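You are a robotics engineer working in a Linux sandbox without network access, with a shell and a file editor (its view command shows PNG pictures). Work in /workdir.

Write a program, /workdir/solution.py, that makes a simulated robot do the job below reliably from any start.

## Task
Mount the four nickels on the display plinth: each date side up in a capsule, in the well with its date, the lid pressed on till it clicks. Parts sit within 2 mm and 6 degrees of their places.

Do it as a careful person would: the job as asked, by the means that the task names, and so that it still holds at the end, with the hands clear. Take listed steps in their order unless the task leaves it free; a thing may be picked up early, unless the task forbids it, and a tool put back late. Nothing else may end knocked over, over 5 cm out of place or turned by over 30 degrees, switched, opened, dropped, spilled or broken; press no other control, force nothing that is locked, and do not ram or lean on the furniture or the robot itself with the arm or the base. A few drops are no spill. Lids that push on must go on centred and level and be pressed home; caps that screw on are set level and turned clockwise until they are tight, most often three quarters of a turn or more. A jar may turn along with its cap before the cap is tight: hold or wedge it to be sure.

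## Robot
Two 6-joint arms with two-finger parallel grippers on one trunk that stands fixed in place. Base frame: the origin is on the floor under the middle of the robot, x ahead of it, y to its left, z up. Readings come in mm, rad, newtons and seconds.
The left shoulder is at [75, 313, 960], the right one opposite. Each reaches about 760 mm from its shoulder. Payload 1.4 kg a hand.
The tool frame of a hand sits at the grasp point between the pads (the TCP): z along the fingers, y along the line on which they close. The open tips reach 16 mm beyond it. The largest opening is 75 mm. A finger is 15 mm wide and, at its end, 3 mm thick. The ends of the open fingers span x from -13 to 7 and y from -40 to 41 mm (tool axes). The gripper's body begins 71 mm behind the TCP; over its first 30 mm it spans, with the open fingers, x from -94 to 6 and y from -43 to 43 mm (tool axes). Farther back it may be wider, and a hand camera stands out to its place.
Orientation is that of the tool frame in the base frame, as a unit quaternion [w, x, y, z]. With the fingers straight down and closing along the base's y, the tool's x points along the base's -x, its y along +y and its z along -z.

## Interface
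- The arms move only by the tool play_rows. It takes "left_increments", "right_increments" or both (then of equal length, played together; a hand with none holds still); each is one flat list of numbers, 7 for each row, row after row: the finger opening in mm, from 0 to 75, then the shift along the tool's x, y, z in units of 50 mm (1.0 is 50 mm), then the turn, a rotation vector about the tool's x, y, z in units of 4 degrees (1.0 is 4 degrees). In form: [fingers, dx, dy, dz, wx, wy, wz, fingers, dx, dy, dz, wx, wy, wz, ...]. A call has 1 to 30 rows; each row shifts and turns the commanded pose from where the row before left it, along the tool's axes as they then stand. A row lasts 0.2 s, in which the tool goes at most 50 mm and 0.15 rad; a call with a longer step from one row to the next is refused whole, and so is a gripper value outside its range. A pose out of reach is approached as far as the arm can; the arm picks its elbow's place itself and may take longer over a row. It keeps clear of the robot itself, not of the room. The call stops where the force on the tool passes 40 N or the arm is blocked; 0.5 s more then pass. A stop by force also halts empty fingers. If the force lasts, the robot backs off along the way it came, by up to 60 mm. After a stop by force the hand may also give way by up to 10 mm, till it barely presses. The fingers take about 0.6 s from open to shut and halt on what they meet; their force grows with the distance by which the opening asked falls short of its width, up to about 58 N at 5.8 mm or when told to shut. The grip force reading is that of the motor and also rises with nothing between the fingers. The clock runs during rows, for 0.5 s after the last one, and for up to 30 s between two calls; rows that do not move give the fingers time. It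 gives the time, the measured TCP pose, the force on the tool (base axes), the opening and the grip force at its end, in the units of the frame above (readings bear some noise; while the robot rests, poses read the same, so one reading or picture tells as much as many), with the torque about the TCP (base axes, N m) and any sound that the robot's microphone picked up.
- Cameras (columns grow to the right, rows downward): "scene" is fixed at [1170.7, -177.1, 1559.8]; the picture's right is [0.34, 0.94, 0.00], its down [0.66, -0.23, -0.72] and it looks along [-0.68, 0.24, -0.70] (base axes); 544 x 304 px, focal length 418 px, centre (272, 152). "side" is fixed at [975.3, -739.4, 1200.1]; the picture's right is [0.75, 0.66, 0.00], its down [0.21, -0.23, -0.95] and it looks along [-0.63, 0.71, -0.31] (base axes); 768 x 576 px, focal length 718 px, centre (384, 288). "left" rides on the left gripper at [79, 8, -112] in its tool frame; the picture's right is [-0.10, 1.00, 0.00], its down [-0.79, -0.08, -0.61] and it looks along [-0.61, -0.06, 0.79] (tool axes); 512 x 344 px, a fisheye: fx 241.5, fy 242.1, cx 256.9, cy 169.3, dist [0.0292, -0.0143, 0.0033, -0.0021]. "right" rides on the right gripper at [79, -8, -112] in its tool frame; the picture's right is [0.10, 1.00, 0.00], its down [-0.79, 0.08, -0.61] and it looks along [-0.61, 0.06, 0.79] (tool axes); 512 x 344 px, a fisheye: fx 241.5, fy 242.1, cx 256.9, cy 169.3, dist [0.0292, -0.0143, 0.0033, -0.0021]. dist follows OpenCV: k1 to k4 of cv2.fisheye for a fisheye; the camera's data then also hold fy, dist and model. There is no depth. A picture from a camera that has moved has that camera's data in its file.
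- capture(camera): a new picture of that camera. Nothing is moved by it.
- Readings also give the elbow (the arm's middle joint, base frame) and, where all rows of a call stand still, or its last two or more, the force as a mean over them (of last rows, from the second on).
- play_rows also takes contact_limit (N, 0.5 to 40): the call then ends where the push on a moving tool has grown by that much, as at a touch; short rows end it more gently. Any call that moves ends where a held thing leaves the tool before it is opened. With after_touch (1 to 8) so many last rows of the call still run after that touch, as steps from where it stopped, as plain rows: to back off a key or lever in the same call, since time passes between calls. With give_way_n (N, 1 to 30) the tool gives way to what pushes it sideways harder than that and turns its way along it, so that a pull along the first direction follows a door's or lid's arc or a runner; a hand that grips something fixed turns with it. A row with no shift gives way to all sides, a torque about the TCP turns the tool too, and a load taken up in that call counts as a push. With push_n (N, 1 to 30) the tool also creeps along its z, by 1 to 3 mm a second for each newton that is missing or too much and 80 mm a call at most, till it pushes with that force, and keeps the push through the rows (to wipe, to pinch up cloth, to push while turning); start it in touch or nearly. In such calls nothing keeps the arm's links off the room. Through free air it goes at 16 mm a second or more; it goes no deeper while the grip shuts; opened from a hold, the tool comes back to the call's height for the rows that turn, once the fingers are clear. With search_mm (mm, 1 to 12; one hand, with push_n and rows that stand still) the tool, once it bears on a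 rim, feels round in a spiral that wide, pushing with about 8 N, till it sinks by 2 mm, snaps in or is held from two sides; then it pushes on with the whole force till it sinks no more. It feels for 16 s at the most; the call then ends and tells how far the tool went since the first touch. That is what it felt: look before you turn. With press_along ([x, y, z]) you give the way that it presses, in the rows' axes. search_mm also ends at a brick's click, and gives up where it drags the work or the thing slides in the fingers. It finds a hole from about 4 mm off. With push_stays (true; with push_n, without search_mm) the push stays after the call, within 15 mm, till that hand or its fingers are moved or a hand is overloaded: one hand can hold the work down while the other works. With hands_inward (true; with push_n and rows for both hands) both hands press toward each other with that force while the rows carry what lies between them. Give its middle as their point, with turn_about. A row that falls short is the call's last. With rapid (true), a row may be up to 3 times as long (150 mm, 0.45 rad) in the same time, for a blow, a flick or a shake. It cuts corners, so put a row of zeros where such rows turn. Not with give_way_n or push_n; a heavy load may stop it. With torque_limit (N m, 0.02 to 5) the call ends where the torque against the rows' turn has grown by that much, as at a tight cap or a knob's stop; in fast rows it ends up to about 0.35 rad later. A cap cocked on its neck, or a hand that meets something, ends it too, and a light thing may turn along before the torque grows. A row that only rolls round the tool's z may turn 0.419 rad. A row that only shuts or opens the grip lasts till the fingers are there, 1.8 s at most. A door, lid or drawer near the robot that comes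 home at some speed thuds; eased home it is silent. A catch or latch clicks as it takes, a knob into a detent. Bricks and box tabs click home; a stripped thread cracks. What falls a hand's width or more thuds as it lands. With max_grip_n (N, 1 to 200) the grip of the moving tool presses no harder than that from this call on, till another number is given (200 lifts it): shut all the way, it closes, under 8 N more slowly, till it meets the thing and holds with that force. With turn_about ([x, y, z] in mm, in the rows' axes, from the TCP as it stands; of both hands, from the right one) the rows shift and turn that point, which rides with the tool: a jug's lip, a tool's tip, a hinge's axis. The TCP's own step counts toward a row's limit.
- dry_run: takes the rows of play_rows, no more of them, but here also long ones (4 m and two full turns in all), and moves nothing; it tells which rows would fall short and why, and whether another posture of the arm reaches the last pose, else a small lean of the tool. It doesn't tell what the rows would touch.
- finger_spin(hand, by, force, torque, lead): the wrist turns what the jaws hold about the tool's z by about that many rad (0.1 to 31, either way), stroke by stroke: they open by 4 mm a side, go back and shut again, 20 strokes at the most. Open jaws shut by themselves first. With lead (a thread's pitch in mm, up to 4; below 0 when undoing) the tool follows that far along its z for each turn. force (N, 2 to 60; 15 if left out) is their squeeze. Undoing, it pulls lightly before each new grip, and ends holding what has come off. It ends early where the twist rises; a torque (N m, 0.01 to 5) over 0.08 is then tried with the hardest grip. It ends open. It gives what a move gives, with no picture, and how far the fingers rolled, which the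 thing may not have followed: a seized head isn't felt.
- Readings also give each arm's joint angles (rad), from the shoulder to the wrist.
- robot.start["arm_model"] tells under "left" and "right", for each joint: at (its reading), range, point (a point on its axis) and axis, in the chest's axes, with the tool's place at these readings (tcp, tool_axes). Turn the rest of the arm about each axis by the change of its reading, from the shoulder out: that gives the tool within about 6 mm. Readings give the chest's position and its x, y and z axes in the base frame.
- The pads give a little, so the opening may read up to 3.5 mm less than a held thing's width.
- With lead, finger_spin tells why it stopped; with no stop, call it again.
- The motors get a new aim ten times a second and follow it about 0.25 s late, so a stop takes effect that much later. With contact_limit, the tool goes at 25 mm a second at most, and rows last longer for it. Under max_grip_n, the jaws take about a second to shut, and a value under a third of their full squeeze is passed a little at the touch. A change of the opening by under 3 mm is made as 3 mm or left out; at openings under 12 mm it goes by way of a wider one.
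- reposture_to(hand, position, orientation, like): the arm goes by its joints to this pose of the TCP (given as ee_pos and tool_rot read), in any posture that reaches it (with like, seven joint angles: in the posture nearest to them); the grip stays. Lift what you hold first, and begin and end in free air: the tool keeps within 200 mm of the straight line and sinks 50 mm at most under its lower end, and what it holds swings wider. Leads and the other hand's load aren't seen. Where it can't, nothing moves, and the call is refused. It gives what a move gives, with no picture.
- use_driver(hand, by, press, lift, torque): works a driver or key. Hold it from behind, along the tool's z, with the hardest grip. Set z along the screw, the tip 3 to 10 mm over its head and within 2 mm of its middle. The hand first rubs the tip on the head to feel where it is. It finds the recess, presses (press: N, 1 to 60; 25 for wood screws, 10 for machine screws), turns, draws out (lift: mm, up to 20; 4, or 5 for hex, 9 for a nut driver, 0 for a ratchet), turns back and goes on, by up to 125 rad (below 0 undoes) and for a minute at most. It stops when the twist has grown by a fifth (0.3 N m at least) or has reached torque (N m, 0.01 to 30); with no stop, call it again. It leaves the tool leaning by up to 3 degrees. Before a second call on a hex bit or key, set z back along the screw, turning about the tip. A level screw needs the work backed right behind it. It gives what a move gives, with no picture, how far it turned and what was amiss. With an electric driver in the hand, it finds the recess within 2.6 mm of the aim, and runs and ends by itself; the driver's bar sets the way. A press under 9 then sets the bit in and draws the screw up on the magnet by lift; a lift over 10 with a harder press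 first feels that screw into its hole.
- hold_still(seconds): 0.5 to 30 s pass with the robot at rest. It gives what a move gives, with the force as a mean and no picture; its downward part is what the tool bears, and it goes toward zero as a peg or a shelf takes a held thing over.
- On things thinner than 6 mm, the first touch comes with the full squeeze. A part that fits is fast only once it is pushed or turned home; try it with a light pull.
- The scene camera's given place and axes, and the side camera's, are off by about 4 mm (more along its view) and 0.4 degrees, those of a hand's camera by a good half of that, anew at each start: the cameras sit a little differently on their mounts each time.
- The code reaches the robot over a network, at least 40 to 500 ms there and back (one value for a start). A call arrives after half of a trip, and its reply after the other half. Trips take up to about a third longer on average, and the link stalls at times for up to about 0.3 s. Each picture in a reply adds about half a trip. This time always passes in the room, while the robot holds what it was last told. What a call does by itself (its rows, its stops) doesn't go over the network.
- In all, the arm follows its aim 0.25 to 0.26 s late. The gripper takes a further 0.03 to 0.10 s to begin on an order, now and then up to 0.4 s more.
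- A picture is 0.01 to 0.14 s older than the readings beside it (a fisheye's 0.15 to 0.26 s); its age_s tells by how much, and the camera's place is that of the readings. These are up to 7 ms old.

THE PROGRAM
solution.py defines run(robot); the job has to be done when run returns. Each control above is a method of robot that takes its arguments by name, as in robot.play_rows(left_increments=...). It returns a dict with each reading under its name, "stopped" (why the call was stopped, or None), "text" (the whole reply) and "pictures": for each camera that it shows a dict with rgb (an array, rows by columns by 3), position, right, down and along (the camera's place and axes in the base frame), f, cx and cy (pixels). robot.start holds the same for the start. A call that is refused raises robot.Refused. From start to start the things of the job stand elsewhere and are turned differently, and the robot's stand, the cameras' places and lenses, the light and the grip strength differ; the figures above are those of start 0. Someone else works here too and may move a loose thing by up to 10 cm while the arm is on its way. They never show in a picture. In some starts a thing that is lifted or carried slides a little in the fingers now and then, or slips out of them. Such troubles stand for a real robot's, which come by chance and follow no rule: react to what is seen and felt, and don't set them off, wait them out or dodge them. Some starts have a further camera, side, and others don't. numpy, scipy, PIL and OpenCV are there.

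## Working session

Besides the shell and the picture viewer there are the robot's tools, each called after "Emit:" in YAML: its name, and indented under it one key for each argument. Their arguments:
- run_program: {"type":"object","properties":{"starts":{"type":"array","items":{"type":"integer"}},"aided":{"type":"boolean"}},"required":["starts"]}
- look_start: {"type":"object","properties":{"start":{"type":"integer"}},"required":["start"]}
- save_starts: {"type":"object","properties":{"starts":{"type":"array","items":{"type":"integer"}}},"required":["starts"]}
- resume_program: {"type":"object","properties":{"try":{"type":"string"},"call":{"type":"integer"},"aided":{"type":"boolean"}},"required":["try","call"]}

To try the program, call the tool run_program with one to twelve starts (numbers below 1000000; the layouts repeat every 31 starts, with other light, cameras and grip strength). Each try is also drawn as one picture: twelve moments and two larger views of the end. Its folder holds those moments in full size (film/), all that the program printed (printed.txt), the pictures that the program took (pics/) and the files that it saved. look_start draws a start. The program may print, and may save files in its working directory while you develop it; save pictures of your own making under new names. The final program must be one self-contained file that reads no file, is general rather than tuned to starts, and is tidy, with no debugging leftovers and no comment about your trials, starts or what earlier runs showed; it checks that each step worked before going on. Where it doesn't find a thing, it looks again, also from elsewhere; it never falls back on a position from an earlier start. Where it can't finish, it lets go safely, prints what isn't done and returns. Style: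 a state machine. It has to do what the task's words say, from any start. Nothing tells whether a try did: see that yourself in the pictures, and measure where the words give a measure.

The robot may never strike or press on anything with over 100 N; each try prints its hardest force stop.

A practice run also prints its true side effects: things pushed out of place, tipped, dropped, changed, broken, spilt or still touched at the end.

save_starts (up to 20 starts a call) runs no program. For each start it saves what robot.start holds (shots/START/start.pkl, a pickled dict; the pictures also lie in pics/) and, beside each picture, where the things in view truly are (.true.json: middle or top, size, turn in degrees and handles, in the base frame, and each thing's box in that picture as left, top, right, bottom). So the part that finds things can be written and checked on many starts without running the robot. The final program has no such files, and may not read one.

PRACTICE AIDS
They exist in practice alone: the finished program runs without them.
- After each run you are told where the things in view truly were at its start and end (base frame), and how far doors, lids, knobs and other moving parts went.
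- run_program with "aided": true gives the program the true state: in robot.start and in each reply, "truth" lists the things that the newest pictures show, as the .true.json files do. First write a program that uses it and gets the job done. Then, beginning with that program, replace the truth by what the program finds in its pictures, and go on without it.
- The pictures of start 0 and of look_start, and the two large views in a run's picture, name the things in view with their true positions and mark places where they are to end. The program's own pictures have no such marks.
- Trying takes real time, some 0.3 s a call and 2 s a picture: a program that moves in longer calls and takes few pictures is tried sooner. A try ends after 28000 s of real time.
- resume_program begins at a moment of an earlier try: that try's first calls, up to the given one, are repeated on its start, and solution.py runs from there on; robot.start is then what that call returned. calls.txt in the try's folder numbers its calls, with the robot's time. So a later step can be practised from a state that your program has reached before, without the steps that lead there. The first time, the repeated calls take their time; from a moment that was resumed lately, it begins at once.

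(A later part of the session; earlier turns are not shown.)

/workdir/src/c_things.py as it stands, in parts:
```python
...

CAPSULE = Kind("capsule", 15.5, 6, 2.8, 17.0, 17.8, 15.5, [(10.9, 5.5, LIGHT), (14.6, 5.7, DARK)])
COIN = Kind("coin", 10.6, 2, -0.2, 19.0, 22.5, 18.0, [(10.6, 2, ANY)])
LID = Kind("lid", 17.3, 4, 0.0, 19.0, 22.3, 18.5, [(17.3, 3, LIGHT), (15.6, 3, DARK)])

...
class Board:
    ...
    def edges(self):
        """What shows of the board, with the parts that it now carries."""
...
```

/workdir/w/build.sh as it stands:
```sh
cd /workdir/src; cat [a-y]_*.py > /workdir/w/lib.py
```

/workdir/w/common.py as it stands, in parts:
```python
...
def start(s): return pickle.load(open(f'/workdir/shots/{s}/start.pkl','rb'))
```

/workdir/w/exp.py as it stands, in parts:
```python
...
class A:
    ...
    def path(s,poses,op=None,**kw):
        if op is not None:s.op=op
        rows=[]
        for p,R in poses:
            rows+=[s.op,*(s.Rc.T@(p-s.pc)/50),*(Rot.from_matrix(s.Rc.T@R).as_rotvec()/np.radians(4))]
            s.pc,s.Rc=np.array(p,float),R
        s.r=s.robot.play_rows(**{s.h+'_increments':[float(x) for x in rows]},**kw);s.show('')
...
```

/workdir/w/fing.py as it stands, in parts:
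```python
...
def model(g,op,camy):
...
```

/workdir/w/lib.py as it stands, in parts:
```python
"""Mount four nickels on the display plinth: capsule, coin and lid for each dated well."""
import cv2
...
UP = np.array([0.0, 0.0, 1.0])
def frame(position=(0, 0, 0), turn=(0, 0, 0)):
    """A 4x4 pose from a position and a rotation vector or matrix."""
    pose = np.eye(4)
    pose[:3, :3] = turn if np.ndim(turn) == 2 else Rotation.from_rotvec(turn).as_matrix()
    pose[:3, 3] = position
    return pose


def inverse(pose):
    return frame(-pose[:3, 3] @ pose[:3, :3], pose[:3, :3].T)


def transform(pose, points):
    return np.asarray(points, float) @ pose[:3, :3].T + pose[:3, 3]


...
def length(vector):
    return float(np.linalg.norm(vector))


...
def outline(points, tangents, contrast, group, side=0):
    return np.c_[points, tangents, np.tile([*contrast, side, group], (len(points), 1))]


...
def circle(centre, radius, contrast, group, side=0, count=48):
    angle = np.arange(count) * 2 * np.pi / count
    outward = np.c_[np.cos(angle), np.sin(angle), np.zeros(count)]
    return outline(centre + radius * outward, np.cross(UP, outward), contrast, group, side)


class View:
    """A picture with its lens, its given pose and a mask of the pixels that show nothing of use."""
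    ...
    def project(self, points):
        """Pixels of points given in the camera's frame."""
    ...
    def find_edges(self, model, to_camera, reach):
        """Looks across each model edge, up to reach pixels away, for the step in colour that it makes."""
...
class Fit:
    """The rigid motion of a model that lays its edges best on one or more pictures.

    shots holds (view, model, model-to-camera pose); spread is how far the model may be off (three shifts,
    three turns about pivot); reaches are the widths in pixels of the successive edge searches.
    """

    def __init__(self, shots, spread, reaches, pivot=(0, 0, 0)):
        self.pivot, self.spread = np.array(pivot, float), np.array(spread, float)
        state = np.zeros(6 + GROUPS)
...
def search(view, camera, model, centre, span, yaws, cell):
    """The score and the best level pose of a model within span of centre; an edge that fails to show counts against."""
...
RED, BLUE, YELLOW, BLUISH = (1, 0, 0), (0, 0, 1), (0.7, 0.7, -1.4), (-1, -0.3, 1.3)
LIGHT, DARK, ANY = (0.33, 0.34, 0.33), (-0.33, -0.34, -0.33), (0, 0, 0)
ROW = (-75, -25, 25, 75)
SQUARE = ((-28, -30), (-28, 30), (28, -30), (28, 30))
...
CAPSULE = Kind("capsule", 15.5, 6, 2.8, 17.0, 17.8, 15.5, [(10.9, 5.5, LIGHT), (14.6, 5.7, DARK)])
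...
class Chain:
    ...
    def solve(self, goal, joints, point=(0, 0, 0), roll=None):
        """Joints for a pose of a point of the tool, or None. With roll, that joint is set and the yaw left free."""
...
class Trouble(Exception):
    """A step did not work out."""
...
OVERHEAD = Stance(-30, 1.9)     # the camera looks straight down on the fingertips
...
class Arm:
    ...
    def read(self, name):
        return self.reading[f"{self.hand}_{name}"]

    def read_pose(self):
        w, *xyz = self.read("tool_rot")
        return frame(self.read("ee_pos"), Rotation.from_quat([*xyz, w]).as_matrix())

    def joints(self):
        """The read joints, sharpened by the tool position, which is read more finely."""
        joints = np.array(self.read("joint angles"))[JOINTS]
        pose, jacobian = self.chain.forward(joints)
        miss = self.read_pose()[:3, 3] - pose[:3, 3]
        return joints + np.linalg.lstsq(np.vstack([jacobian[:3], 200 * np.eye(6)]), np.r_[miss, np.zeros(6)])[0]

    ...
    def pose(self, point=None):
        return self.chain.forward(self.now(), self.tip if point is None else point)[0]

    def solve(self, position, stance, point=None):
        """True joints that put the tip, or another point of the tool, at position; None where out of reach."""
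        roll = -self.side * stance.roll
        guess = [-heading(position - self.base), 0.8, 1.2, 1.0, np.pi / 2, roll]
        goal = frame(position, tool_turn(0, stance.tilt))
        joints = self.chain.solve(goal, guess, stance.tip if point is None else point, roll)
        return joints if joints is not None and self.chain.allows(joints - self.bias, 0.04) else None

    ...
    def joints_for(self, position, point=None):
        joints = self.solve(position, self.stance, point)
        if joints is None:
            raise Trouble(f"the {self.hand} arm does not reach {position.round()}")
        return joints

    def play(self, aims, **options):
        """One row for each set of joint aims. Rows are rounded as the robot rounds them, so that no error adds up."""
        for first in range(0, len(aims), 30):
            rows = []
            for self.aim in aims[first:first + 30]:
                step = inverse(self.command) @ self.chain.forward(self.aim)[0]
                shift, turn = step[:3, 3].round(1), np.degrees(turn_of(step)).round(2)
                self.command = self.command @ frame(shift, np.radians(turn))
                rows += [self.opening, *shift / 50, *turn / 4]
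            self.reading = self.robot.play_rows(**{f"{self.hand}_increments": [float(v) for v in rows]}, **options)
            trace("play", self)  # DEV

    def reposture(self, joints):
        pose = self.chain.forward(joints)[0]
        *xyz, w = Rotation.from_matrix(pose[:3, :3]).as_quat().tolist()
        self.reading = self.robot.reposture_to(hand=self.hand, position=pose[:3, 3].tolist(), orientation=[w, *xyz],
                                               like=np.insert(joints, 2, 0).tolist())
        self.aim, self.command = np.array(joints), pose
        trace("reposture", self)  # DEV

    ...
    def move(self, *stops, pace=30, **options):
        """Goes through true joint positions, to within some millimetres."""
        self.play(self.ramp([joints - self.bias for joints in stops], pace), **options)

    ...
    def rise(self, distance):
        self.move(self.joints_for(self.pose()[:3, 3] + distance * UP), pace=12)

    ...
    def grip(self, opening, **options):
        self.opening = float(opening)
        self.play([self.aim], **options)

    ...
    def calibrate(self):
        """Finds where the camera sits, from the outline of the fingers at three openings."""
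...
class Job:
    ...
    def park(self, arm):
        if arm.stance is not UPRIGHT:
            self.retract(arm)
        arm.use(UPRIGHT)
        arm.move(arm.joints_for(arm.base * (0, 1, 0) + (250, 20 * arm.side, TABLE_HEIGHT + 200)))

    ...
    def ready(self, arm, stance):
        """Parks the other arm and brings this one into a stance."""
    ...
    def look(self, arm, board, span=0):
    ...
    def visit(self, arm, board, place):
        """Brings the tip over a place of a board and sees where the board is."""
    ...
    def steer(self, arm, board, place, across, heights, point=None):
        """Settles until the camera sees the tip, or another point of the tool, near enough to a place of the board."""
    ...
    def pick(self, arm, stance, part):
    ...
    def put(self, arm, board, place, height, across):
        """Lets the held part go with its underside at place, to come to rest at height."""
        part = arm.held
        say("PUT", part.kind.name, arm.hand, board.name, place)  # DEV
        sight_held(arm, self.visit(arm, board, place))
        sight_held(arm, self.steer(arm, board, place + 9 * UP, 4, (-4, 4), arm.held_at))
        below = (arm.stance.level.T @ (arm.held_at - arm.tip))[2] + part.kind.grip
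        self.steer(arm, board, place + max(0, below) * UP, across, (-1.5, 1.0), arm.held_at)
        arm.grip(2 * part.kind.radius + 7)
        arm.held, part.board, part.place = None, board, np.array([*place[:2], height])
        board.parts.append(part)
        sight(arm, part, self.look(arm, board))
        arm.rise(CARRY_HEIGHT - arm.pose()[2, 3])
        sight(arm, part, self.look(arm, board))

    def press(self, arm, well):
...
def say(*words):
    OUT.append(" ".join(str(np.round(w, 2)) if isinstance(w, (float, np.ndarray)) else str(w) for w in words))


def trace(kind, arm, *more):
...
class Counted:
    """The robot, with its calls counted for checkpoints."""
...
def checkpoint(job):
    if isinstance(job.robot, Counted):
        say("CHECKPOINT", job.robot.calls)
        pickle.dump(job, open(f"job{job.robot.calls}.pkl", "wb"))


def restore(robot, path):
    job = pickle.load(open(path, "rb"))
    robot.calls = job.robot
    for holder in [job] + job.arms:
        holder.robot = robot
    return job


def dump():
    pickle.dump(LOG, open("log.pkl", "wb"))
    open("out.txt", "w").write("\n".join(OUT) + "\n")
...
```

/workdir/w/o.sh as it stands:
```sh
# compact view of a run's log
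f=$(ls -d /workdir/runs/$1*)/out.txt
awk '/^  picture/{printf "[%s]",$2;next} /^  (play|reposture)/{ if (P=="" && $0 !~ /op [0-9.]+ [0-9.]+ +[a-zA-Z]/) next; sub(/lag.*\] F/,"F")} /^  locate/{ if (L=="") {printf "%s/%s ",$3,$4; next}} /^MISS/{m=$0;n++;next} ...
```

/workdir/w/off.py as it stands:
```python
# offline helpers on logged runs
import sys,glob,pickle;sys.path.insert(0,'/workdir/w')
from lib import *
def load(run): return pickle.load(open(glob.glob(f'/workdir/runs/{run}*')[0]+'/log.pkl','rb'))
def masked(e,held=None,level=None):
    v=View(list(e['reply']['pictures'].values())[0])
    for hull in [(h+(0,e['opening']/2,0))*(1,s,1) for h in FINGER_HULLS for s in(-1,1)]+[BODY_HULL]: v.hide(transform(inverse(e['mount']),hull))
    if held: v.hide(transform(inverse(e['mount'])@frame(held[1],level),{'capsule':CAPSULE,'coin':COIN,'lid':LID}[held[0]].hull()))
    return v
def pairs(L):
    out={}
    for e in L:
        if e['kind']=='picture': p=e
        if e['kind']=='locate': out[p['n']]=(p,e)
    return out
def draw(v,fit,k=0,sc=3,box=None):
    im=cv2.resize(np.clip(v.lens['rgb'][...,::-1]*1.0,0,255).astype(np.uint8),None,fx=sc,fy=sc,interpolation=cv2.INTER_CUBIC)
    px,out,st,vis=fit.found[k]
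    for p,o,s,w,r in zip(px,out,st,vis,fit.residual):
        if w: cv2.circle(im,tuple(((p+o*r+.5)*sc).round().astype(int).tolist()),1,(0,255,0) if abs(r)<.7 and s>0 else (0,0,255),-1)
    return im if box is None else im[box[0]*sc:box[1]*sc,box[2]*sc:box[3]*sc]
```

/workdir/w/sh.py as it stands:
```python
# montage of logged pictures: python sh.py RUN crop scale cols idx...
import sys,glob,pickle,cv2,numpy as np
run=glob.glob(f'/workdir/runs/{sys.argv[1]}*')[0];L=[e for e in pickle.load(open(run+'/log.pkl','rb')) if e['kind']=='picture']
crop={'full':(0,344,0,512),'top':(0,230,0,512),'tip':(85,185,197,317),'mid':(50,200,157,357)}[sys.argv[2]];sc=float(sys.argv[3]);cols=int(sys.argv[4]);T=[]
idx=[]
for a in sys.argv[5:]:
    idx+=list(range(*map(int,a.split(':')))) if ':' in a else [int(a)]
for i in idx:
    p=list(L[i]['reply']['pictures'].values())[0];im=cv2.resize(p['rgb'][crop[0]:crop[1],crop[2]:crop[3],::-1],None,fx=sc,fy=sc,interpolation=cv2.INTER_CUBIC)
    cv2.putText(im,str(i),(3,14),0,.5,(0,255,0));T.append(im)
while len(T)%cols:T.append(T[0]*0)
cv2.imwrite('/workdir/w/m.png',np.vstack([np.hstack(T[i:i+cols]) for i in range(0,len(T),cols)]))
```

View /workdir/w/m.png

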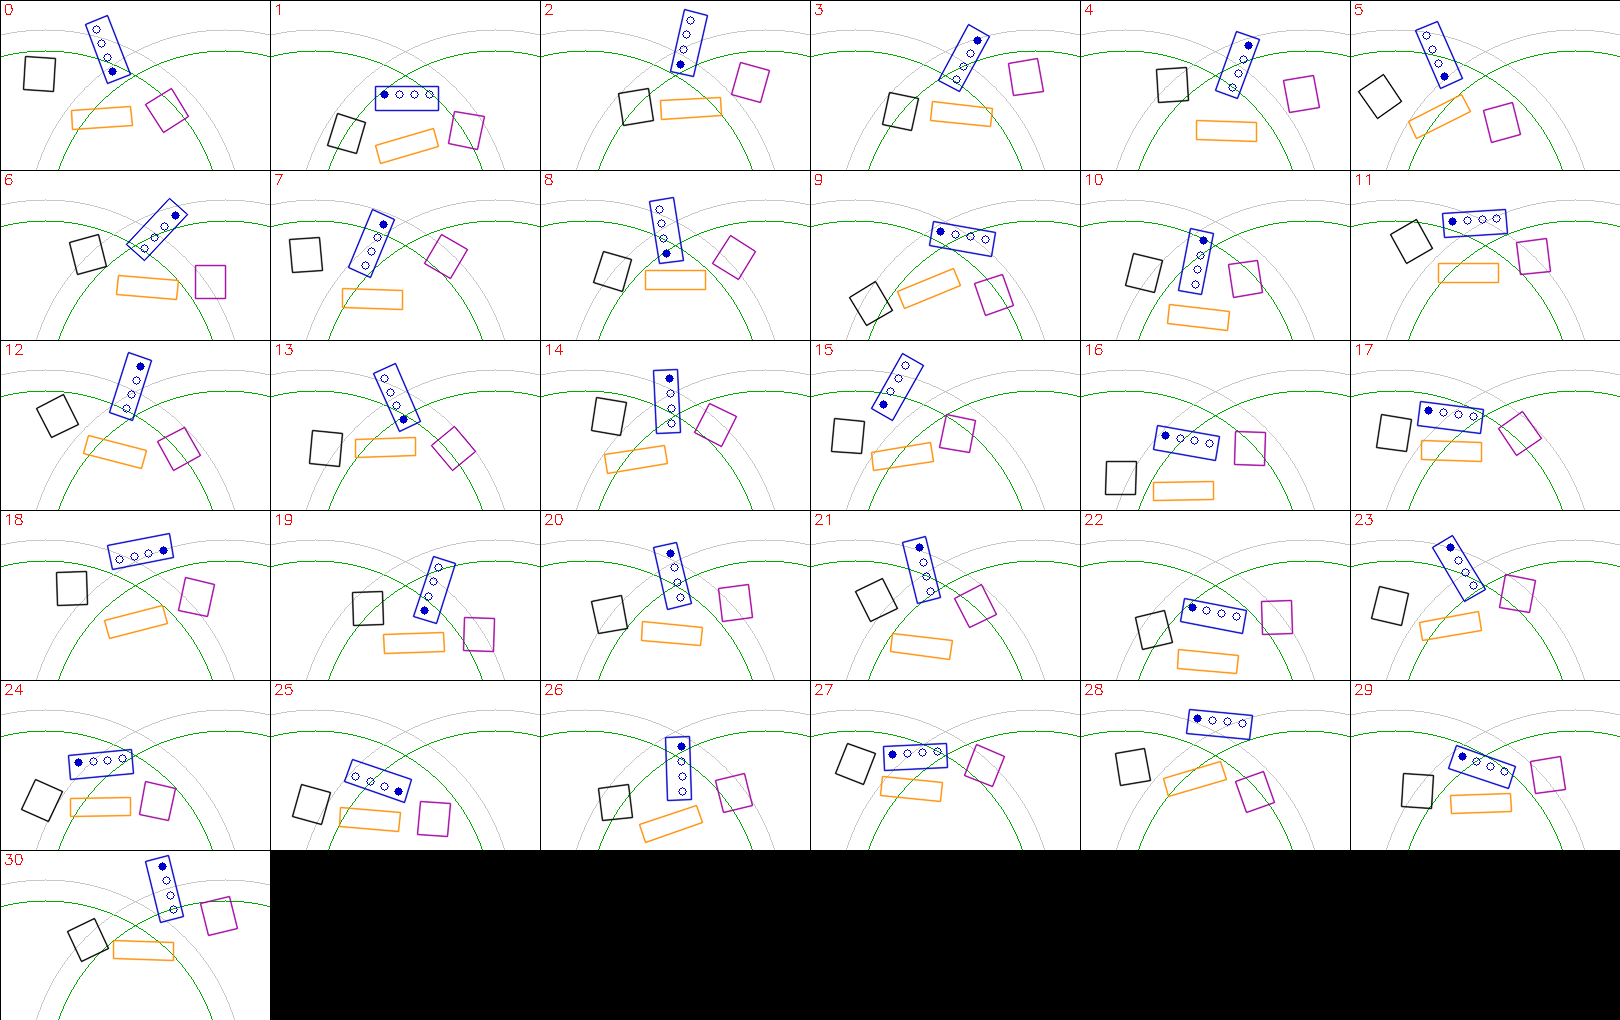

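```bash
cd /workdir; python - <<'E'
s=open('src/e_arm.py').read()
s=s.replace('''            trace("play", self)  # DEV
''','''            trace("play", self)  # DEV
            if self.reading["stopped"]:
                self.aim, self.command = self.joints(), self.read_pose()
                raise Trouble(self.reading["stopped"])
''')
open('src/e_arm.py','w').write(s)
s=open('src/c_things.py').read()
s=s.replace('15.5, 6, 2.8,','15.5, 6, 1.8,').replace('10.6, 2, -0.2,','10.6, 2, -2.0,').replace('17.3, 4, 0.0,','17.3, 4, -0.7,')
open('src/c_things.py','w').write(s)
s=open('src/g_job.py').read()
a=s.index('        below = ');b=s.index('        arm.grip(2 * part.kind.radius + 7)')
s=s[:a]+'''        self.steer(arm, board, place + (arm.stance.level.T @ (arm.held_at - arm.tip))[2] * UP, across, (-1.5, 1.0), arm.held_at)
'''+s[b:]
open('src/g_job.py','w').write(s)
E
sh w/build.sh
cat > w/head.py <<'E'
import sys; sys.path.insert(0,'/workdir/w')
from lib import *
import traceback
rad=np.radians
def run(robot):
    try: main(Counted(robot))
    except Exception: say(traceback.format_exc()[-900:]);print(traceback.format_exc()[-300:])
    finally: dump()
def begin(robot):
    J=Job(robot)
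    v=View(robot.start['pictures']['scene'])
    for B in J.boards.values():B.pose=search(v,v.pose,B.edges(),(520,0,760),450,rad(np.arange(0,360,4)),3.5)[1]
    for arm in J.arms:
        arm.reposture(arm.joints_for(np.array([300,300*arm.side,950.])));arm.calibrate()
    return J
def truth(J,w):
    t=J.robot.capture(camera=J.active.hand)['truth'];t=t['things'] if isinstance(t,dict) else t
    p=[x for x in t if x['name']=='display plinth'][0];T=frame((*p['centre'][:2],760),rad(p['yaw'])*UP)
    say('TRUTH',[(x['name'],(transform(inverse(T),x['centre'])-w.place).round(1).tolist(),x.get('tilt')) for x in t if length((transform(inverse(T),x['centre'])-w.place)[:2])<20])
rng=np.random.default_rng(1)
def off(d): t=rng.uniform(0,6.28);o=d*np.array([np.cos(t),np.sin(t),0]);say('OFFSET',d,o);return o
E
cat w/head.py - > solution.py <<'E'
def touch(J,arm,B,p):
    J.ready(arm,OVERHEAD);arm.opening=0.;p=np.array(p,float);J.visit(arm,B,p);J.steer(arm,B,p+5*UP,2,(-2,2))
    for d in(4,7):
        arm.move(arm.joints_for(transform(B.pose,p-d*UP)+arm.trim),pace=1.5);J.look(arm,B);say('TOUCH',B.name,d,transform(inverse(B.pose),arm.pose()[:3,3])-p)
    arm.rise(40)
def main(robot):
    J=restore(robot,'/workdir/runs/016_start22/job119.pkl');a,b=J.arms;P=J.plinth;S=OVERHEAD
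    for w,d in zip(J.wells,(.6,1.2,1.8,2.5)):
        c=J.boards['coin'].parts[0];J.pick(a,S,c);J.put(a,P,w.place+off(d)+22.3*UP,COIN.ends,.5);truth(J,w)
    touch(J,a,J.boards['coin'],(-25,12,19));touch(J,a,J.boards['capsule'],(28,30,17));touch(J,a,P,(0,-15,18))
    checkpoint(J)
    touch(J,b,P,(0,-15,18));touch(J,b,J.boards['lid'],(-28,-30,23))
    for w,d in zip(J.wells,(0,1,1.6,2.3)):
        c=J.boards['lid'].parts[0];J.pick(b,S,c);J.put(b,P,w.place+off(d)+20*UP,LID.ends,.5);truth(J,w)
        checkpoint(J)
        J.press(b,w);truth(J,w)
    J.park(b)
E
```

```text
(no output)
```

Emit:
resume_program:
  try: "runs/016_start22"
  call: 119
  aided: true

```text
start 22: the program ran to its end; ended at 696 s after 216 calls; force stops 0; side effects: capsule lid is still touched; picture: runs/017_start22/film.png
truly, at the start (base frame, mm): display plinth middle [464.0, 5.0, 769.0], turned -101.0 degrees; coin capsule middle [381.0, 225.0, 780.0], turned -77.0 degrees; old nickel middle [325.0, 48.0, 780.0], turned -125.0 degrees; coin capsule middle [394.0, 170.0, 780.0], turned -77.0 degrees; dark war nickel middle [317.0, -52.0, 780.0], turned -100.0 degrees; coin capsule middle [440.0, 238.0, 780.0], turned -77.0 degrees; shiny nickel middle [329.0, 98.0, 780.0], turned -75.0 degrees; coin capsule middle [452.0, 184.0, 780.0], turned -77.0 degrees; modern nickel middle [321.0, -2.0, 780.0], turned -50.0 degrees; capsule lid middle [427.0, -179.0, 781.0], turned -88.0 degrees; capsule lid middle [429.0, -235.0, 781.0], turned -88.0 degrees; capsule lid middle [487.0, -178.0, 781.0], turned -88.0 degrees; capsule lid middle [489.0, -234.0, 781.0], turned -88.0 degrees; find board middle [311.0, 24.0, 769.0], turned -95.0 degrees; capsule board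 middle [417.0, 204.0, 768.0], turned -77.0 degrees; lid board middle [458.0, -206.0, 771.0], turned -88.0 degrees
truly, at the end (base frame, mm): display plinth middle [464.0, 5.0, 769.0], turned -101.0 degrees; coin capsule middle [489.0, 77.0, 778.0], turned -76.0 degrees; old nickel middle [480.0, 28.0, 779.0], turned -121.0 degrees; coin capsule middle [471.0, -21.0, 778.0], turned -84.0 degrees; dark war nickel middle [461.0, -72.0, 781.0], turned -86.0 degrees; coin capsule middle [480.0, 28.0, 778.0], turned -96.0 degrees; shiny nickel middle [489.0, 77.0, 779.0], turned -58.0 degrees; coin capsule middle [462.0, -70.0, 778.0], turned -97.0 degrees; modern nickel middle [470.0, -21.0, 779.0], turned -35.0 degrees; capsule lid middle [427.0, -179.0, 781.0], turned -88.0 degrees; capsule lid middle [429.0, -235.0, 781.0], turned -88.0 degrees; capsule lid middle [487.0, -178.0, 781.0], turned -88.0 degrees; capsule lid middle [489.0, 77.0, 781.0], turned -55.0 degrees; capsule board middle [417.0, 204.0, 768.0], turned -77.0 degrees; coin case lid middle [619.0, 185.0, 785.0], turned to -0.0 degrees (shut 0.0, open 105.0); coin case middle [620.0, 185.0, 770.0], turned -90.0 degrees
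truly, parts that move: coin case lid turns from 0 (shut) to 105 (open) degrees: -0 at the start, -0 to -0 on the way, -0 at the end; scale power button slides from 0 (shut) to 2 (open) mm: -0 at the start, -0 to -0 on the way, -0 at the end; scale tare button slides from 0 (shut) to 2 (open) mm: -0 at the start, -0 to -0 on the way, -0 at the end
^^^^^^^^^^^^^^^^^^^^^^^^^^^^^^^^^^^^^^^^^^^^^^^^^^^^^^^^^^^^^^^^^^^^^^^^^^
  File "/workdir/w/lib.py", line 440, in play
    raise Trouble(self.reading["stopped"])
lib.Trouble: stopped in row 6 (right hand): the arm was blocked (hand on something outside); the commanded pose is now the measured one
```

```bash
cd /workdir; sh w/o.sh 017 | head -150
```

```text
PICK coin left coin [-75. 12. 19.]
[0]197/0.9  sight coin 28 0.58 -> [-74.59 11.9 19. ]
[1]193/0.9 (2)MISS [-1.03 -1.11 -2.23]  sight coin 30 0.62 -> [-74.8 11.53 19. ]
[2]174/0.82 (4)MISS [-0.2   0.53 -0.48]  sight coin 33 0.69 -> [-74.75 11.38 19. ]
HELD [1.19 0. 2.58]
OFFSET 0.6 [-0.6 -0.04 0. ]
PUT coin left plinth [-75.6 11.96 22.3 ]
[3]101/0.99  held coin 20 0.74 -> [-75.21 11.56 19. ]
[4]114/1.0 (2)MISS [ 0.16  2.81 -0.32]  held coin 26 1.0 -> [-74.13 11.2 19. ]
[5]117/1.0 [6]120/1.0 [7]119/1.0 (11)MISS [-0.46 -0.21 -0.48]  sight coin 37 0.77 -> [-76.22 11.91 18. ]
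[8]117/1.0  sight coin 19 0.4 -> [-78.02 11.15 18. ]
TRUTH [('coin capsule', [0.5, -1.0, 18.0], 0), ('shiny nickel', [-1.6, -0.4, 21.0], 10)]
PICK coin left coin [-25. 12. 19.]
[9]184/0.89  sight coin 29 0.6 -> [-24.39 11.3 19. ]
[10]183/0.88 (2)MISS [ 1.06 -0.26 -0.75]  sight coin 34 0.71 -> [-25.07 11.52 19. ]
[11]183/0.88 [12]183/0.87 (6)MISS [-0.69 -1.17 -0.3 ]  sight coin 42 0.88 -> [-24.79 11.38 19. ]
HELD [-0.67 0. 2.28]
OFFSET 1.2 [ 1.14 -0.37 0. ]
PUT coin left plinth [-23.86 11.63 22.3 ]
[13]155/0.99  held coin 23 0.88 -> [-24.94 11.56 19. ]
[14]151/1.0 (2)MISS [-0.01  2.23 -0.07]  held coin 19 0.73 -> [-24.67 11.19 19. ]
[15]149/0.99 [16]154/0.99 (5)MISS [ 0.39 -0.11 -1.09]  sight coin 45 0.98 -> [-25.36 11.64 18. ]
[17]157/0.99  sight coin 48 1.0 -> [-25.53 11.59 18. ]
TRUTH [('old nickel', [-0.6, -0.7, 19.0], 0), ('coin capsule', [-0.6, -0.7, 18.0], 0)]
PICK coin left coin [25. 12. 19.]
[18]195/0.91  sight coin 33 0.69 -> [24.56 11.46 19. ]
[19]195/0.89 (2)MISS [-0.33 -0.1  -1.42]  sight coin 38 0.79 -> [24.5 11.44 19. ]
[20]197/0.9 (2)MISS [ 0.4   0.17 -0.01]  sight coin 44 0.92 -> [24.78 11.52 19. ]
HELD [0.52 0. 1.78]
OFFSET 1.8 [1.11 1.42 0. ]
PUT coin left plinth [26.11 13.42 22.3 ]
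[21]183/0.97  held coin 19 0.7 -> [24.38 11.7 19. ]
[22]186/1.0 (2)MISS [-0.68  0.57 -0.74]  held coin 25 0.93 -> [25. 11.32 19. ]
[23]183/0.97 [24]182/0.98 [25]179/0.94 (9)MISS [-0.14  0.59 -0.67]  sight coin 22 0.46 -> [26.43 14.44 18. ]
[26]183/0.99  sight coin 40 0.93 -> [24.27 11.43 18. ]
TRUTH [('coin capsule', [-0.8, -0.2, 18.0], 0), ('modern nickel', [-0.6, -1.1, 19.0], 0)]
PICK coin left coin [75. 12. 19.]
[27]223/0.92  sight coin 48 1.0 -> [74.56 11.38 19. ]
[28]222/0.89 (2)MISS [ 2.71  0.46 -0.16]  sight coin 43 0.9 -> [74.8 11.48 19. ]
[29]213/0.87 [30]203/0.83 (7)MISS [-0.05  0.27 -0.54]  sight coin 37 0.77 -> [74.88 11.29 19. ]
HELD [-0.1 0. 2.39]
OFFSET 2.5 [ 2.37 -0.8 0. ]
PUT coin left plinth [77.37 11.2 22.3 ]
[31]221/0.99  held coin 18 0.67 -> [75.6 11.38 19. ]
[32]221/0.99 (2)MISS [ 1.72  2.42 -1.1 ]  held coin 19 0.7 -> [74.83 11.38 19. ]
[33]221/0.99 [34]220/0.99 [35]222/1.0 (11)MISS [-0.05  0.28 -1.04]  sight coin 38 0.79 -> [76.87 11.72 18. ]
[36]220/0.98  sight coin 32 0.82 -> [76.61 11.6 18. ]
TRUTH [('dark war nickel', [1.2, -0.3, 21.0], 11), ('coin capsule', [-1.0, 0.3, 18.0], 0)]
[37]211/0.92 [38]211/0.89 [39]211/0.89 [40]213/0.9 (4)MISS [-1.35 -0.6  -0.67] TOUCH coin 4 [1.58 1.49 0.61]
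[41]214/0.9 TOUCH coin 7 [ 1.41 1.65 -1.69]
[42]118/1.0 [43]119/1.0 [44]119/0.99 (3)MISS [-0.62  1.71 -1.64] TOUCH capsule 4 [-0.25 1.54 0.22]
[45]118/0.99 TOUCH capsule 7 [ 1.72 3.34 -1.05]
[46]221/1.0 [47]219/1.0 [48]219/0.99 [49]212/0.99 (4)MISS [-1.11  0.58  0.31] TOUCH plinth 4 [0.57 2.68 4.08]
[50]211/0.99 TOUCH plinth 7 [0.67 2.83 2.13]
CHECKPOINT 266
[51]148/1.0 [52]146/1.0 [53]143/1.0 (2)MISS [-0.7  -1.64 -0.29] TOUCH plinth 4 [-0.2 -2.03 0.38]
[54]145/1.0 TOUCH plinth 7 [-0.72 -1.18 0.33]
[55]285/0.89 [56]266/0.83 [57]258/0.82 [58]252/0.8 (4)MISS [ 1.51 -1.16  0.36] TOUCH lid 4 [ 1.07 -3.51 4.34]
[59]242/0.77 TOUCH lid 7 [ 0.5 -3.83 1.52]
PICK lid right lid [-28. -30. 19.]
[60]272/0.91  sight lid 95 0.99 -> [-27.97 -29.95 19. ]
[61]246/0.82 (2)MISS [-1.97 -1.   -0.21]  sight lid 96 1.0 -> [-27.98 -29.96 19. ]
[62]230/0.78 [63]231/0.78 (5)MISS [-0.3  -0.79 -0.42]  sight lid 93 0.97 -> [-28.03 -29.99 19. ]
HELD [-0.29 0. 1.26]
OFFSET 0 [-0. 0. 0.]
PUT lid right plinth [-75. 12. 20.]
[64]79/0.99  held lid 73 0.99 -> [-27.63 -30. 19. ]
[65]71/0.93 [66]97/0.91 (5)MISS [1.3  1.72 0.94]  held lid 70 0.95 -> [-28.04 -29.88 19. ]
[67]112/0.9 [68]103/0.94 [69]92/0.95 (9)MISS [-0.33  0.21 -0.1 ]  sight lid 36 0.38 -> [-74.7 12.08 18.5 ]
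[70]72/1.0  sight lid 44 0.46 -> [-74.71 11.14 18.5 ]
TRUTH [('coin capsule', [-0.4, -1.2, 18.0], 0), ('shiny nickel', [-0.6, -0.2, 19.0], 0), ('capsule lid', [-0.4, -1.2, 22.0], 0)]
CHECKPOINT 322
PRESS
[71]146/1.0 [72]145/1.0 [73]145/1.0 (4)MISS [-0.38 -0.15  1.41] FORCE 2 [ 0.41 -0.5 1.86]
[74]143/0.99 FORCE 6 [ 0.07 -0.47 1.42]
[75]141/0.98 FORCE 10 [-0.27 -0.27 1.03]
 play r 692.2 tip [502.31 74.2 781.44] F [-2.1, -0.9, 16.1] op 3.5 0.0 heard: snap
[76]151/0.99 FORCE 14 [-0.01 -0.03 -0.14]
 play r 695.4 tip [503.59 80.53 786.86] F [7.5, 3.3, 1.6] op 3.8 0.2 stopped in row 6 (right hand): the arm was blocked (hand on something outside); the commanded pose is now the measured one stops so far: 1 stopped in row 6 (righ
Traceback (most recent call last):
 File "solution.py", line 6, in run
 try: main(Counted(robot))
 ~~~~^^^^^^^^^^^^^^^^
 File "solution.py", line 37, in main
 J.press(b,w);truth(J,w)
 ~~~~~~~^^^^^
 File "/workdir/w/lib.py", line 703, in press
 arm.play(arm.ramp([arm.exert(goal, -force * UP)], 6) + [arm.exert(goal, -force * UP)])
 ~~~~~~~~^^^^^^^^^^^^^^^^^^^^^^^^^^^^^^^^^^^^^^^^^^^^^^^^^^^^^^^^^^^^^^^^^^^^^^^^^^^^^^
 File "/workdir/w/lib.py", line 440, in play
 raise Trouble(self.reading["stopped"])
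lib.Trouble: stopped in row 6 (right hand): the arm was blocked (hand on something outside); the commanded pose is now the measured one
```

```bash
cd /workdir/w; cat > ba.py <<'E'
# bundle adjustment of model parameters over logged pictures
from off import *
from scipy.optimize import least_squares
def bundle(items,model,p0,prior,rounds=3):
    """items: (view, to_camera, extra); model(p, extra) -> edges"""
    names=list(p0);p=np.array([p0[k] for k in names],float);P0=p.copy();pr=np.array([prior[k] for k in names])
    Ts=[T for v,T,x in items]
    for r in range(rounds):
        H=np.diag(1/pr**2);g=(p-P0)/pr**2;ss=[]
        for i,(v,_,x) in enumerate(items):
            E=model(dict(zip(names,p)),x);f=Fit([(v,E,Ts[i])],[5,5,5,.03,.03,.03],(5,3,2,2));Ts[i]=Ts[i]@f.motion
            px,out,st,vis=v.find_edges(E,Ts[i],2)
            def res(q,s): 
                Eq=model(dict(zip(names,q)),x);return((v.project(transform(Ts[i]@frame(s[:3],s[3:6]),Eq[:,:3]))-px)*out).sum(1)
            r0=res(p,np.zeros(6));w=st/(1+(r0/.35)**2)
            A=np.array([res(p,1e-4*u)-r0 for u in np.eye(6)]).T/1e-4;B=np.array([res(p+1e-3*u,np.zeros(6))-r0 for u in np.eye(len(p))]).T/1e-3
            Q=np.diag(w)-(A*w[:,None])@np.linalg.solve(A.T@(A*w[:,None])+1e-6*np.eye(6),(A*w[:,None]).T)
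            H=H+B.T@Q@B;g=g+B.T@Q@r0;ss.append(((np.abs(r0)<.7)&(st>0)).sum()/vis.sum())
        p=p-np.linalg.solve(H,g)
    print({k:(round(float(v),2),round(float(s),2)) for k,v,s in zip(names,p,.3*np.sqrt(np.diag(np.linalg.inv(H))))},'share',np.round(np.mean(ss),3))
    return dict(zip(names,p)),Ts
def items(runs,board,extra=lambda p,e:e):
    out=[]
    for run in runs:
        for n,(p,e) in pairs(load(run)).items():
            if e['board']==board:
                out.append((masked(p,e['held'] and (e['held'],e['held_at']),OVERHEAD.level),inverse(e['tool']@e['mount'])@e['pose'],extra(p,e)))
    return out
def rect(c,w,d,con,g,n=(18,8)):
    S=[(1,1),(-1,1),(-1,-1),(1,-1),(1,1)];P=[np.add(c,(a*w/2,b*d/2,0)) for a,b in S];o=[]
    for i in range(4):
        t=(P[i+1]-P[i])/length(P[i+1]-P[i]);k=n[i%2];o.append(outline(np.linspace(P[i]+2*t,P[i+1]-2*t,k),np.tile(t,(k,1)),con,g))
    return np.vstack(o)
E
cat > t9.py <<'E'
from ba import *
def coin(p,x):
    E=[rect((c,p['ly'],p['h']),p['lw'],p['ld'],BLUE,1) for c in ROW]
    R=rect((0,0,p['h']),200+p['dw'],62+p['dd'],YELLOW,0,(60,20));E.append(R[list(range(0,68))+list(range(152,160))])
    for c in x:E.append(circle((c,p['cy'],21),p['cr'],ANY,2))
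    return np.vstack(E)
def present(p,e): n=p['n'];return ROW[(n>8)+(n>17)+(n>26)+(n>36):]
I=[i for i in items(['017'],'coin',present) if i[2]]
p0=dict(ly=-20,h=7,lw=44,ld=18,dw=0,dd=0,cy=12,cr=10.6)
p,Ts=bundle(I,coin,p0,dict(ly=2,h=3,lw=2,ld=2,dw=2,dd=2,cy=.01,cr=1),4)
im=[]
for k in(2,5,11):
    f=Fit([(I[k][0],coin(p,I[k][2]),Ts[k])],[1,1,1,.01,.01,.01],(2,));im.append(draw(I[k][0],f,box=(100,290,150,420),sc=2) if k<11 else draw(I[k][0],f,box=(60,250,50,320),sc=2))
cv2.imwrite('m.png',np.hstack(im))
def ring(kind,size):
  def m(p,x):
    E=[rect((0,0,p['h']),size[0]+p['dw'],size[1]+p['dw'],YELLOW,0,(30,30))]
    for c in x: E+=[circle((*c,p['z1']),p['r1'],LIGHT,2,count=24),circle((*c,p['z2']),p['r2'],DARK,3,count=24)]
    return np.vstack(E)
  return m
def seats(p,e): E=e['edges'];E=E[E[:,10]==2];return [c for c in SQUARE if(np.hypot(*(E[:,:2]-c).T)<20).any()]
bundle(items(['015','016_start22'],'capsule',seats),ring(CAPSULE,(100,110)),dict(h=7,dw=0,z1=22.5,r1=10.9,z2=22.7,r2=14.6),dict(h=3,dw=2,z1=2,r1=1,z2=.01,r2=1),4)
bundle(items(['017'],'lid',seats),ring(LID,(100,110)),dict(h=7,dw=0,z1=22,r1=17.3,z2=22,r2=15.6),dict(h=3,dw=2,z1=2,r1=1,z2=.01,r2=1),4)
E
python t9.py
```

```text
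{'ly': (-19.63, 0.03), 'h': (8.47, 0.09), 'lw': (44.72, 0.03), 'ld': (18.02, 0.02), 'dw': (-0.18, 0.11), 'dd': (0.74, 0.07), 'cy': (12.0, 0.0), 'cr': (10.51, 0.01)} share 0.843
{'h': (6.78, 0.1), 'dw': (0.02, 0.05), 'z1': (20.8, 0.06), 'r1': (10.96, 0.01), 'z2': (22.7, 0.0), 'r2': (14.19, 0.01)} share 0.934
{'h': (6.2, 0.14), 'dw': (0.04, 0.09), 'z1': (20.87, 0.07), 'r1': (17.61, 0.01), 'z2': (22.0, 0.0), 'r2': (14.91, 0.01)} share 0.821
```

View /workdir/w/m.png

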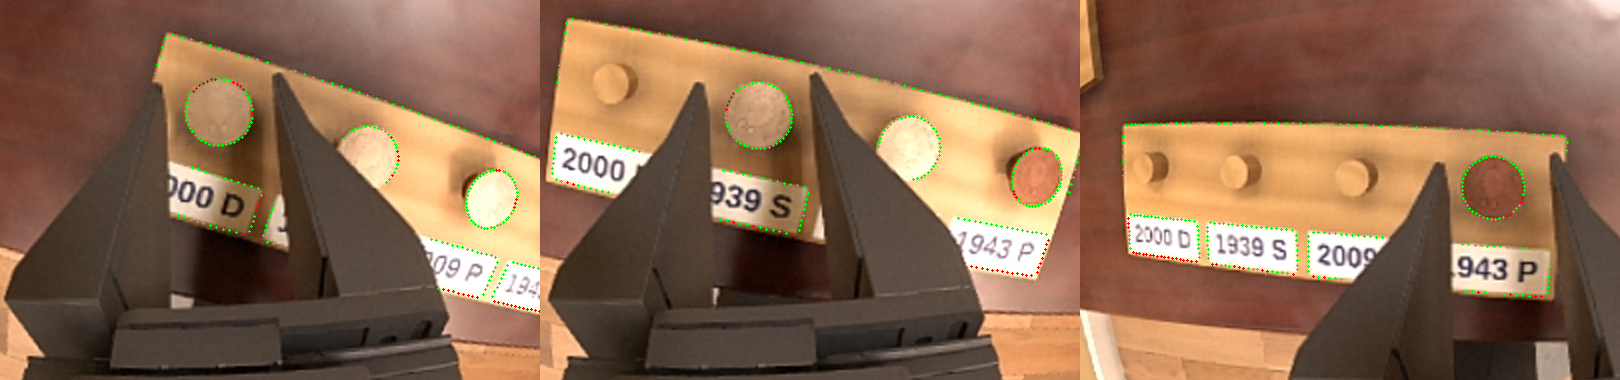

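```bash
cd /workdir/w; cat > t9.py <<'E'
from ba import *
def coin(p,x):
    E=[rect((c,p['ly'],p['h']),p['lw'],p['ld'],BLUE,1)[list(range(0,24))+list(range(46,52))] for c in ROW]
    R=rect((0,0,p['h']),200+p['dw'],62+p['dd'],YELLOW,0,(60,20));E.append(R[list(range(0,70))+list(range(150,160))])
    for c in x:E.append(circle((c,p['cy'],21),p['cr'],ANY,2))
    return np.vstack(E)
def present(p,e): n=p['n'];return ROW[(n>8)+(n>17)+(n>26)+(n>36):]
I=[i for i in items(['017'],'coin',present) if i[2]]
p0=dict(ly=-20,h=7,lw=44,ld=18,dw=0,dd=0,cy=12,cr=10.6)
p,Ts=bundle(I,coin,p0,dict(ly=2,h=3,lw=2,ld=.01,dw=2,dd=2,cy=.01,cr=1),4)
L=pairs(load('017'))
def tipz(n,E,target):
    p,e=L[n];v=masked(p);tip=transform(inverse(e['pose']),transform(e['tool'],OVERHEAD.tip))
    f=Fit([(v,E,inverse(e['tool']@e['mount'])@e['pose'])],[4,4,4,.02,.02,.02],(9,7,5,3,2,2),tip);print(n,transform(inverse(f.motion),tip)-target,f.count,round(f.share,2),f.state[6:10],np.degrees(f.state[3:6]))
for n in(39,40,41):tipz(n,coin(p,[]),(-25,12,19))
for n in(43,44,45):tipz(n,L[n][1]['edges'],(28,30,17))
for n in(48,49,50,53,54):tipz(n,L[n][1]['edges'],(0,-15,18))
for n in(58,59):tipz(n,L[n][1]['edges'],(-28,-30,23))
E
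python t9.py; cd ..; grep -B12 -A0 "TOUCH" runs/017*/out.txt | grep "play\|TOUCH" | cut -c1-150 | tail -42; python w/sh.py 017 mid 2 4 41 45 50 59 7 8 25 36 63 69 70 76
```

```text
{'ly': (-19.71, 0.03), 'h': (8.83, 0.09), 'lw': (44.69, 0.04), 'ld': (18.0, 0.0), 'dw': (-0.61, 0.1), 'dd': (0.44, 0.06), 'cy': (12.0, 0.0), 'cr': (10.52, 0.01)} share 0.905
39 [-1.28 -0.14  5.88] 161 0.97 [0.02 0.04 0.   0.  ] [ 0.76 -0.08 -0.17]
40 [1.53 1.91 2.04] 158 0.95 [-0.    0.03  0.    0.  ] [0.71 0.23 0.04]
41 [ 1.48  2.04 -0.22] 159 0.96 [ 0.04 -0.05  0.    0.  ] [ 0.66  0.19 -0.01]
43 [-0.79  1.72  3.49] 119 1.0 [0.01 0.   0.   0.  ] [ 0.08  0.47 -0.1 ]
44 [-0.28  1.55  0.33] 120 1.0 [-0.  0.  0.  0.] [-0.07  0.15 -0.21]
45 [ 1.7   3.35 -0.93] 118 0.99 [0. 0. 0. 0.] [ 0.07  0.18 -0.06]
48 [-1.1   0.58  5.32] 219 0.99 [ 0.28  0.    0.   -0.07] [-0.04  0.01 -0.03]
49 [0.56 2.67 4.04] 213 1.0 [ 0.28  0.    0.   -0.07] [ 0.03 -0.03 -0.01]
50 [0.66 2.83 2.12] 211 0.99 [ 0.26  0.    0.   -0.07] [-0.02  0.01 -0.08]
53 [-0.21 -2.03  0.09] 141 0.99 [ 0.26  0.    0.   -0.06] [-0.43 -0.3  -0.04]
54 [-0.73 -1.2   0.22] 146 1.0 [ 0.27  0.    0.   -0.06] [-0.19 -0.04 -0.03]
58 [ 1.07 -3.51  4.34] 252 0.8 [ 0.05  0.    0.23 -0.47] [ 0.04 -0.02 -0.07]
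59 [ 0.49 -3.83  1.53] 242 0.77 [ 0.04  0.    0.29 -0.48] [ 0.03 -0.06 -0.06]
  play l 509.7 tip [323.41  50.39 783.01] lag [-2.9 -6.2  1.6 -1.   0.4  0.6] F [-0.5, -0.4, -0.3] op 0.0 0.1 
  play l 512.6 tip [324.76  48.01 779.7 ] lag [ 0.4 11.3  3.5 -6.3  1.3  0.3] F [0.8, 0.3, 0.9] op 0.0 0.0 
TOUCH coin 4 [1.58 1.49 0.61]
  play l 514.7 tip [324.72  47.7  777.33] lag [  2.2  12.6   7.  -11.5   3.2   0.3] F [0.0, 0.6, 2.8] op 0.0 0.4 
TOUCH coin 7 [ 1.41  1.65 -1.69]
  play l 523.9 tip [444.94 185.06 780.66] lag [ 0.3 -2.5 -3.1 -2.   4.  -0. ] F [-0.5, 0.5, -0.2] op 0.0 0.1 
  play l 527.4 tip [447.72 183.08 781.22] lag [-1.7 -2.7 -3.8  6.   0.2  1.9] F [-0.2, 0.5, 0.1] op 0.0 0.0 
  play l 530.1 tip [447.08 181.52 777.11] lag [  2.    9.4   3.9 -15.    2.   -2.4] F [-0.4, 1.1, 0.9] op 0.0 0.2 
TOUCH capsule 4 [-0.25  1.54  0.22]
  play l 532.3 tip [449.47 180.23 775.93] lag [ 5.1 12.4  5.4 -7.   2.1 -2. ] F [-0.7, -1.1, 2.0] op 0.0 0.0 
TOUCH capsule 7 [ 1.72  3.34 -1.05]
  play l 545.7 tip [445.96   4.29 782.96] lag [-0.1 -2.8  2.5  0.9  1.9  2.7] F [0.1, -0.6, -0.1] op 0.0 0.1 
  play l 548.7 tip [447.61   2.24 782.06] lag [ 1.4 14.   5.9 -7.4  1.9  2.6] F [0.2, 0.5, 0.4] op 0.0 0.1 
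TOUCH plinth 4 [0.57 2.68 4.08]
  play l 550.9 tip [447.21   1.74 780.03] lag [  0.6  15.9   7.2 -10.    2.2   2.8] F [-0.4, -1.0, 2.4] op 0.0 0.0 
TOUCH plinth 7 [0.67 2.83 2.13]
  play r 568.9 tip [ 476.09 -298.39  890.53] lag [ -3.9  12.6  -8.8  -7.4 -12.9   8.1] F [-2.7, 0.9, -1.0] op 74.9 0.1 
  play r 573.6 tip [445.69   2.3  821.11] lag [ 3.9  8.9 -6.5  5.9  4.7  2.9] F [-4.4, -1.9, 0.6] op 0.0 35.4 
  play r 577.9 tip [458.05   8.52 783.65] lag [-0.1  3.7 -3.7  2.7 -2.  -2.8] F [-1.7, -0.2, 1.3] op 0.0 35.3 
  play r 580.6 tip [457.69   8.53 778.52] lag [ -4.6  13.   -3.9 -12.   -0.1   0.9] F [-2.9, -0.8, 1.4] op 0.0 35.4 
TOUCH plinth 4 [-0.2  -2.03  0.38]
  play r 582.5 tip [459.24   9.35 778.39] lag [-4.9 21.  -8.7 -7.1  0.8  1. ] F [-2.8, -1.2, 2.0] op 0.0 35.4 
TOUCH plinth 7 [-0.72 -1.18  0.33]
  play r 597.1 tip [ 495.97 -234.44  788.41] lag [ 1.  -4.1  0.6  0.6  0.4 -1.8] F [0.0, 0.8, -0.5] op 0.0 35.1 
  play r 600.0 tip [ 497.96 -234.6   786.98] lag [ -3.9  11.2   9.1 -13.6   0.5  -0.4] F [1.3, -0.1, 0.7] op 0.0 35.2 
TOUCH lid 4 [ 1.07 -3.51  4.34]
  play r 602.2 tip [ 498.64 -235.23  784.61] lag [ -2.8  11.6  10.9 -14.4   1.2   0.3] F [-0.9, 0.5, 1.4] op 0.0 35.3 
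TOUCH lid 7 [ 0.5  -3.83  1.52]
```

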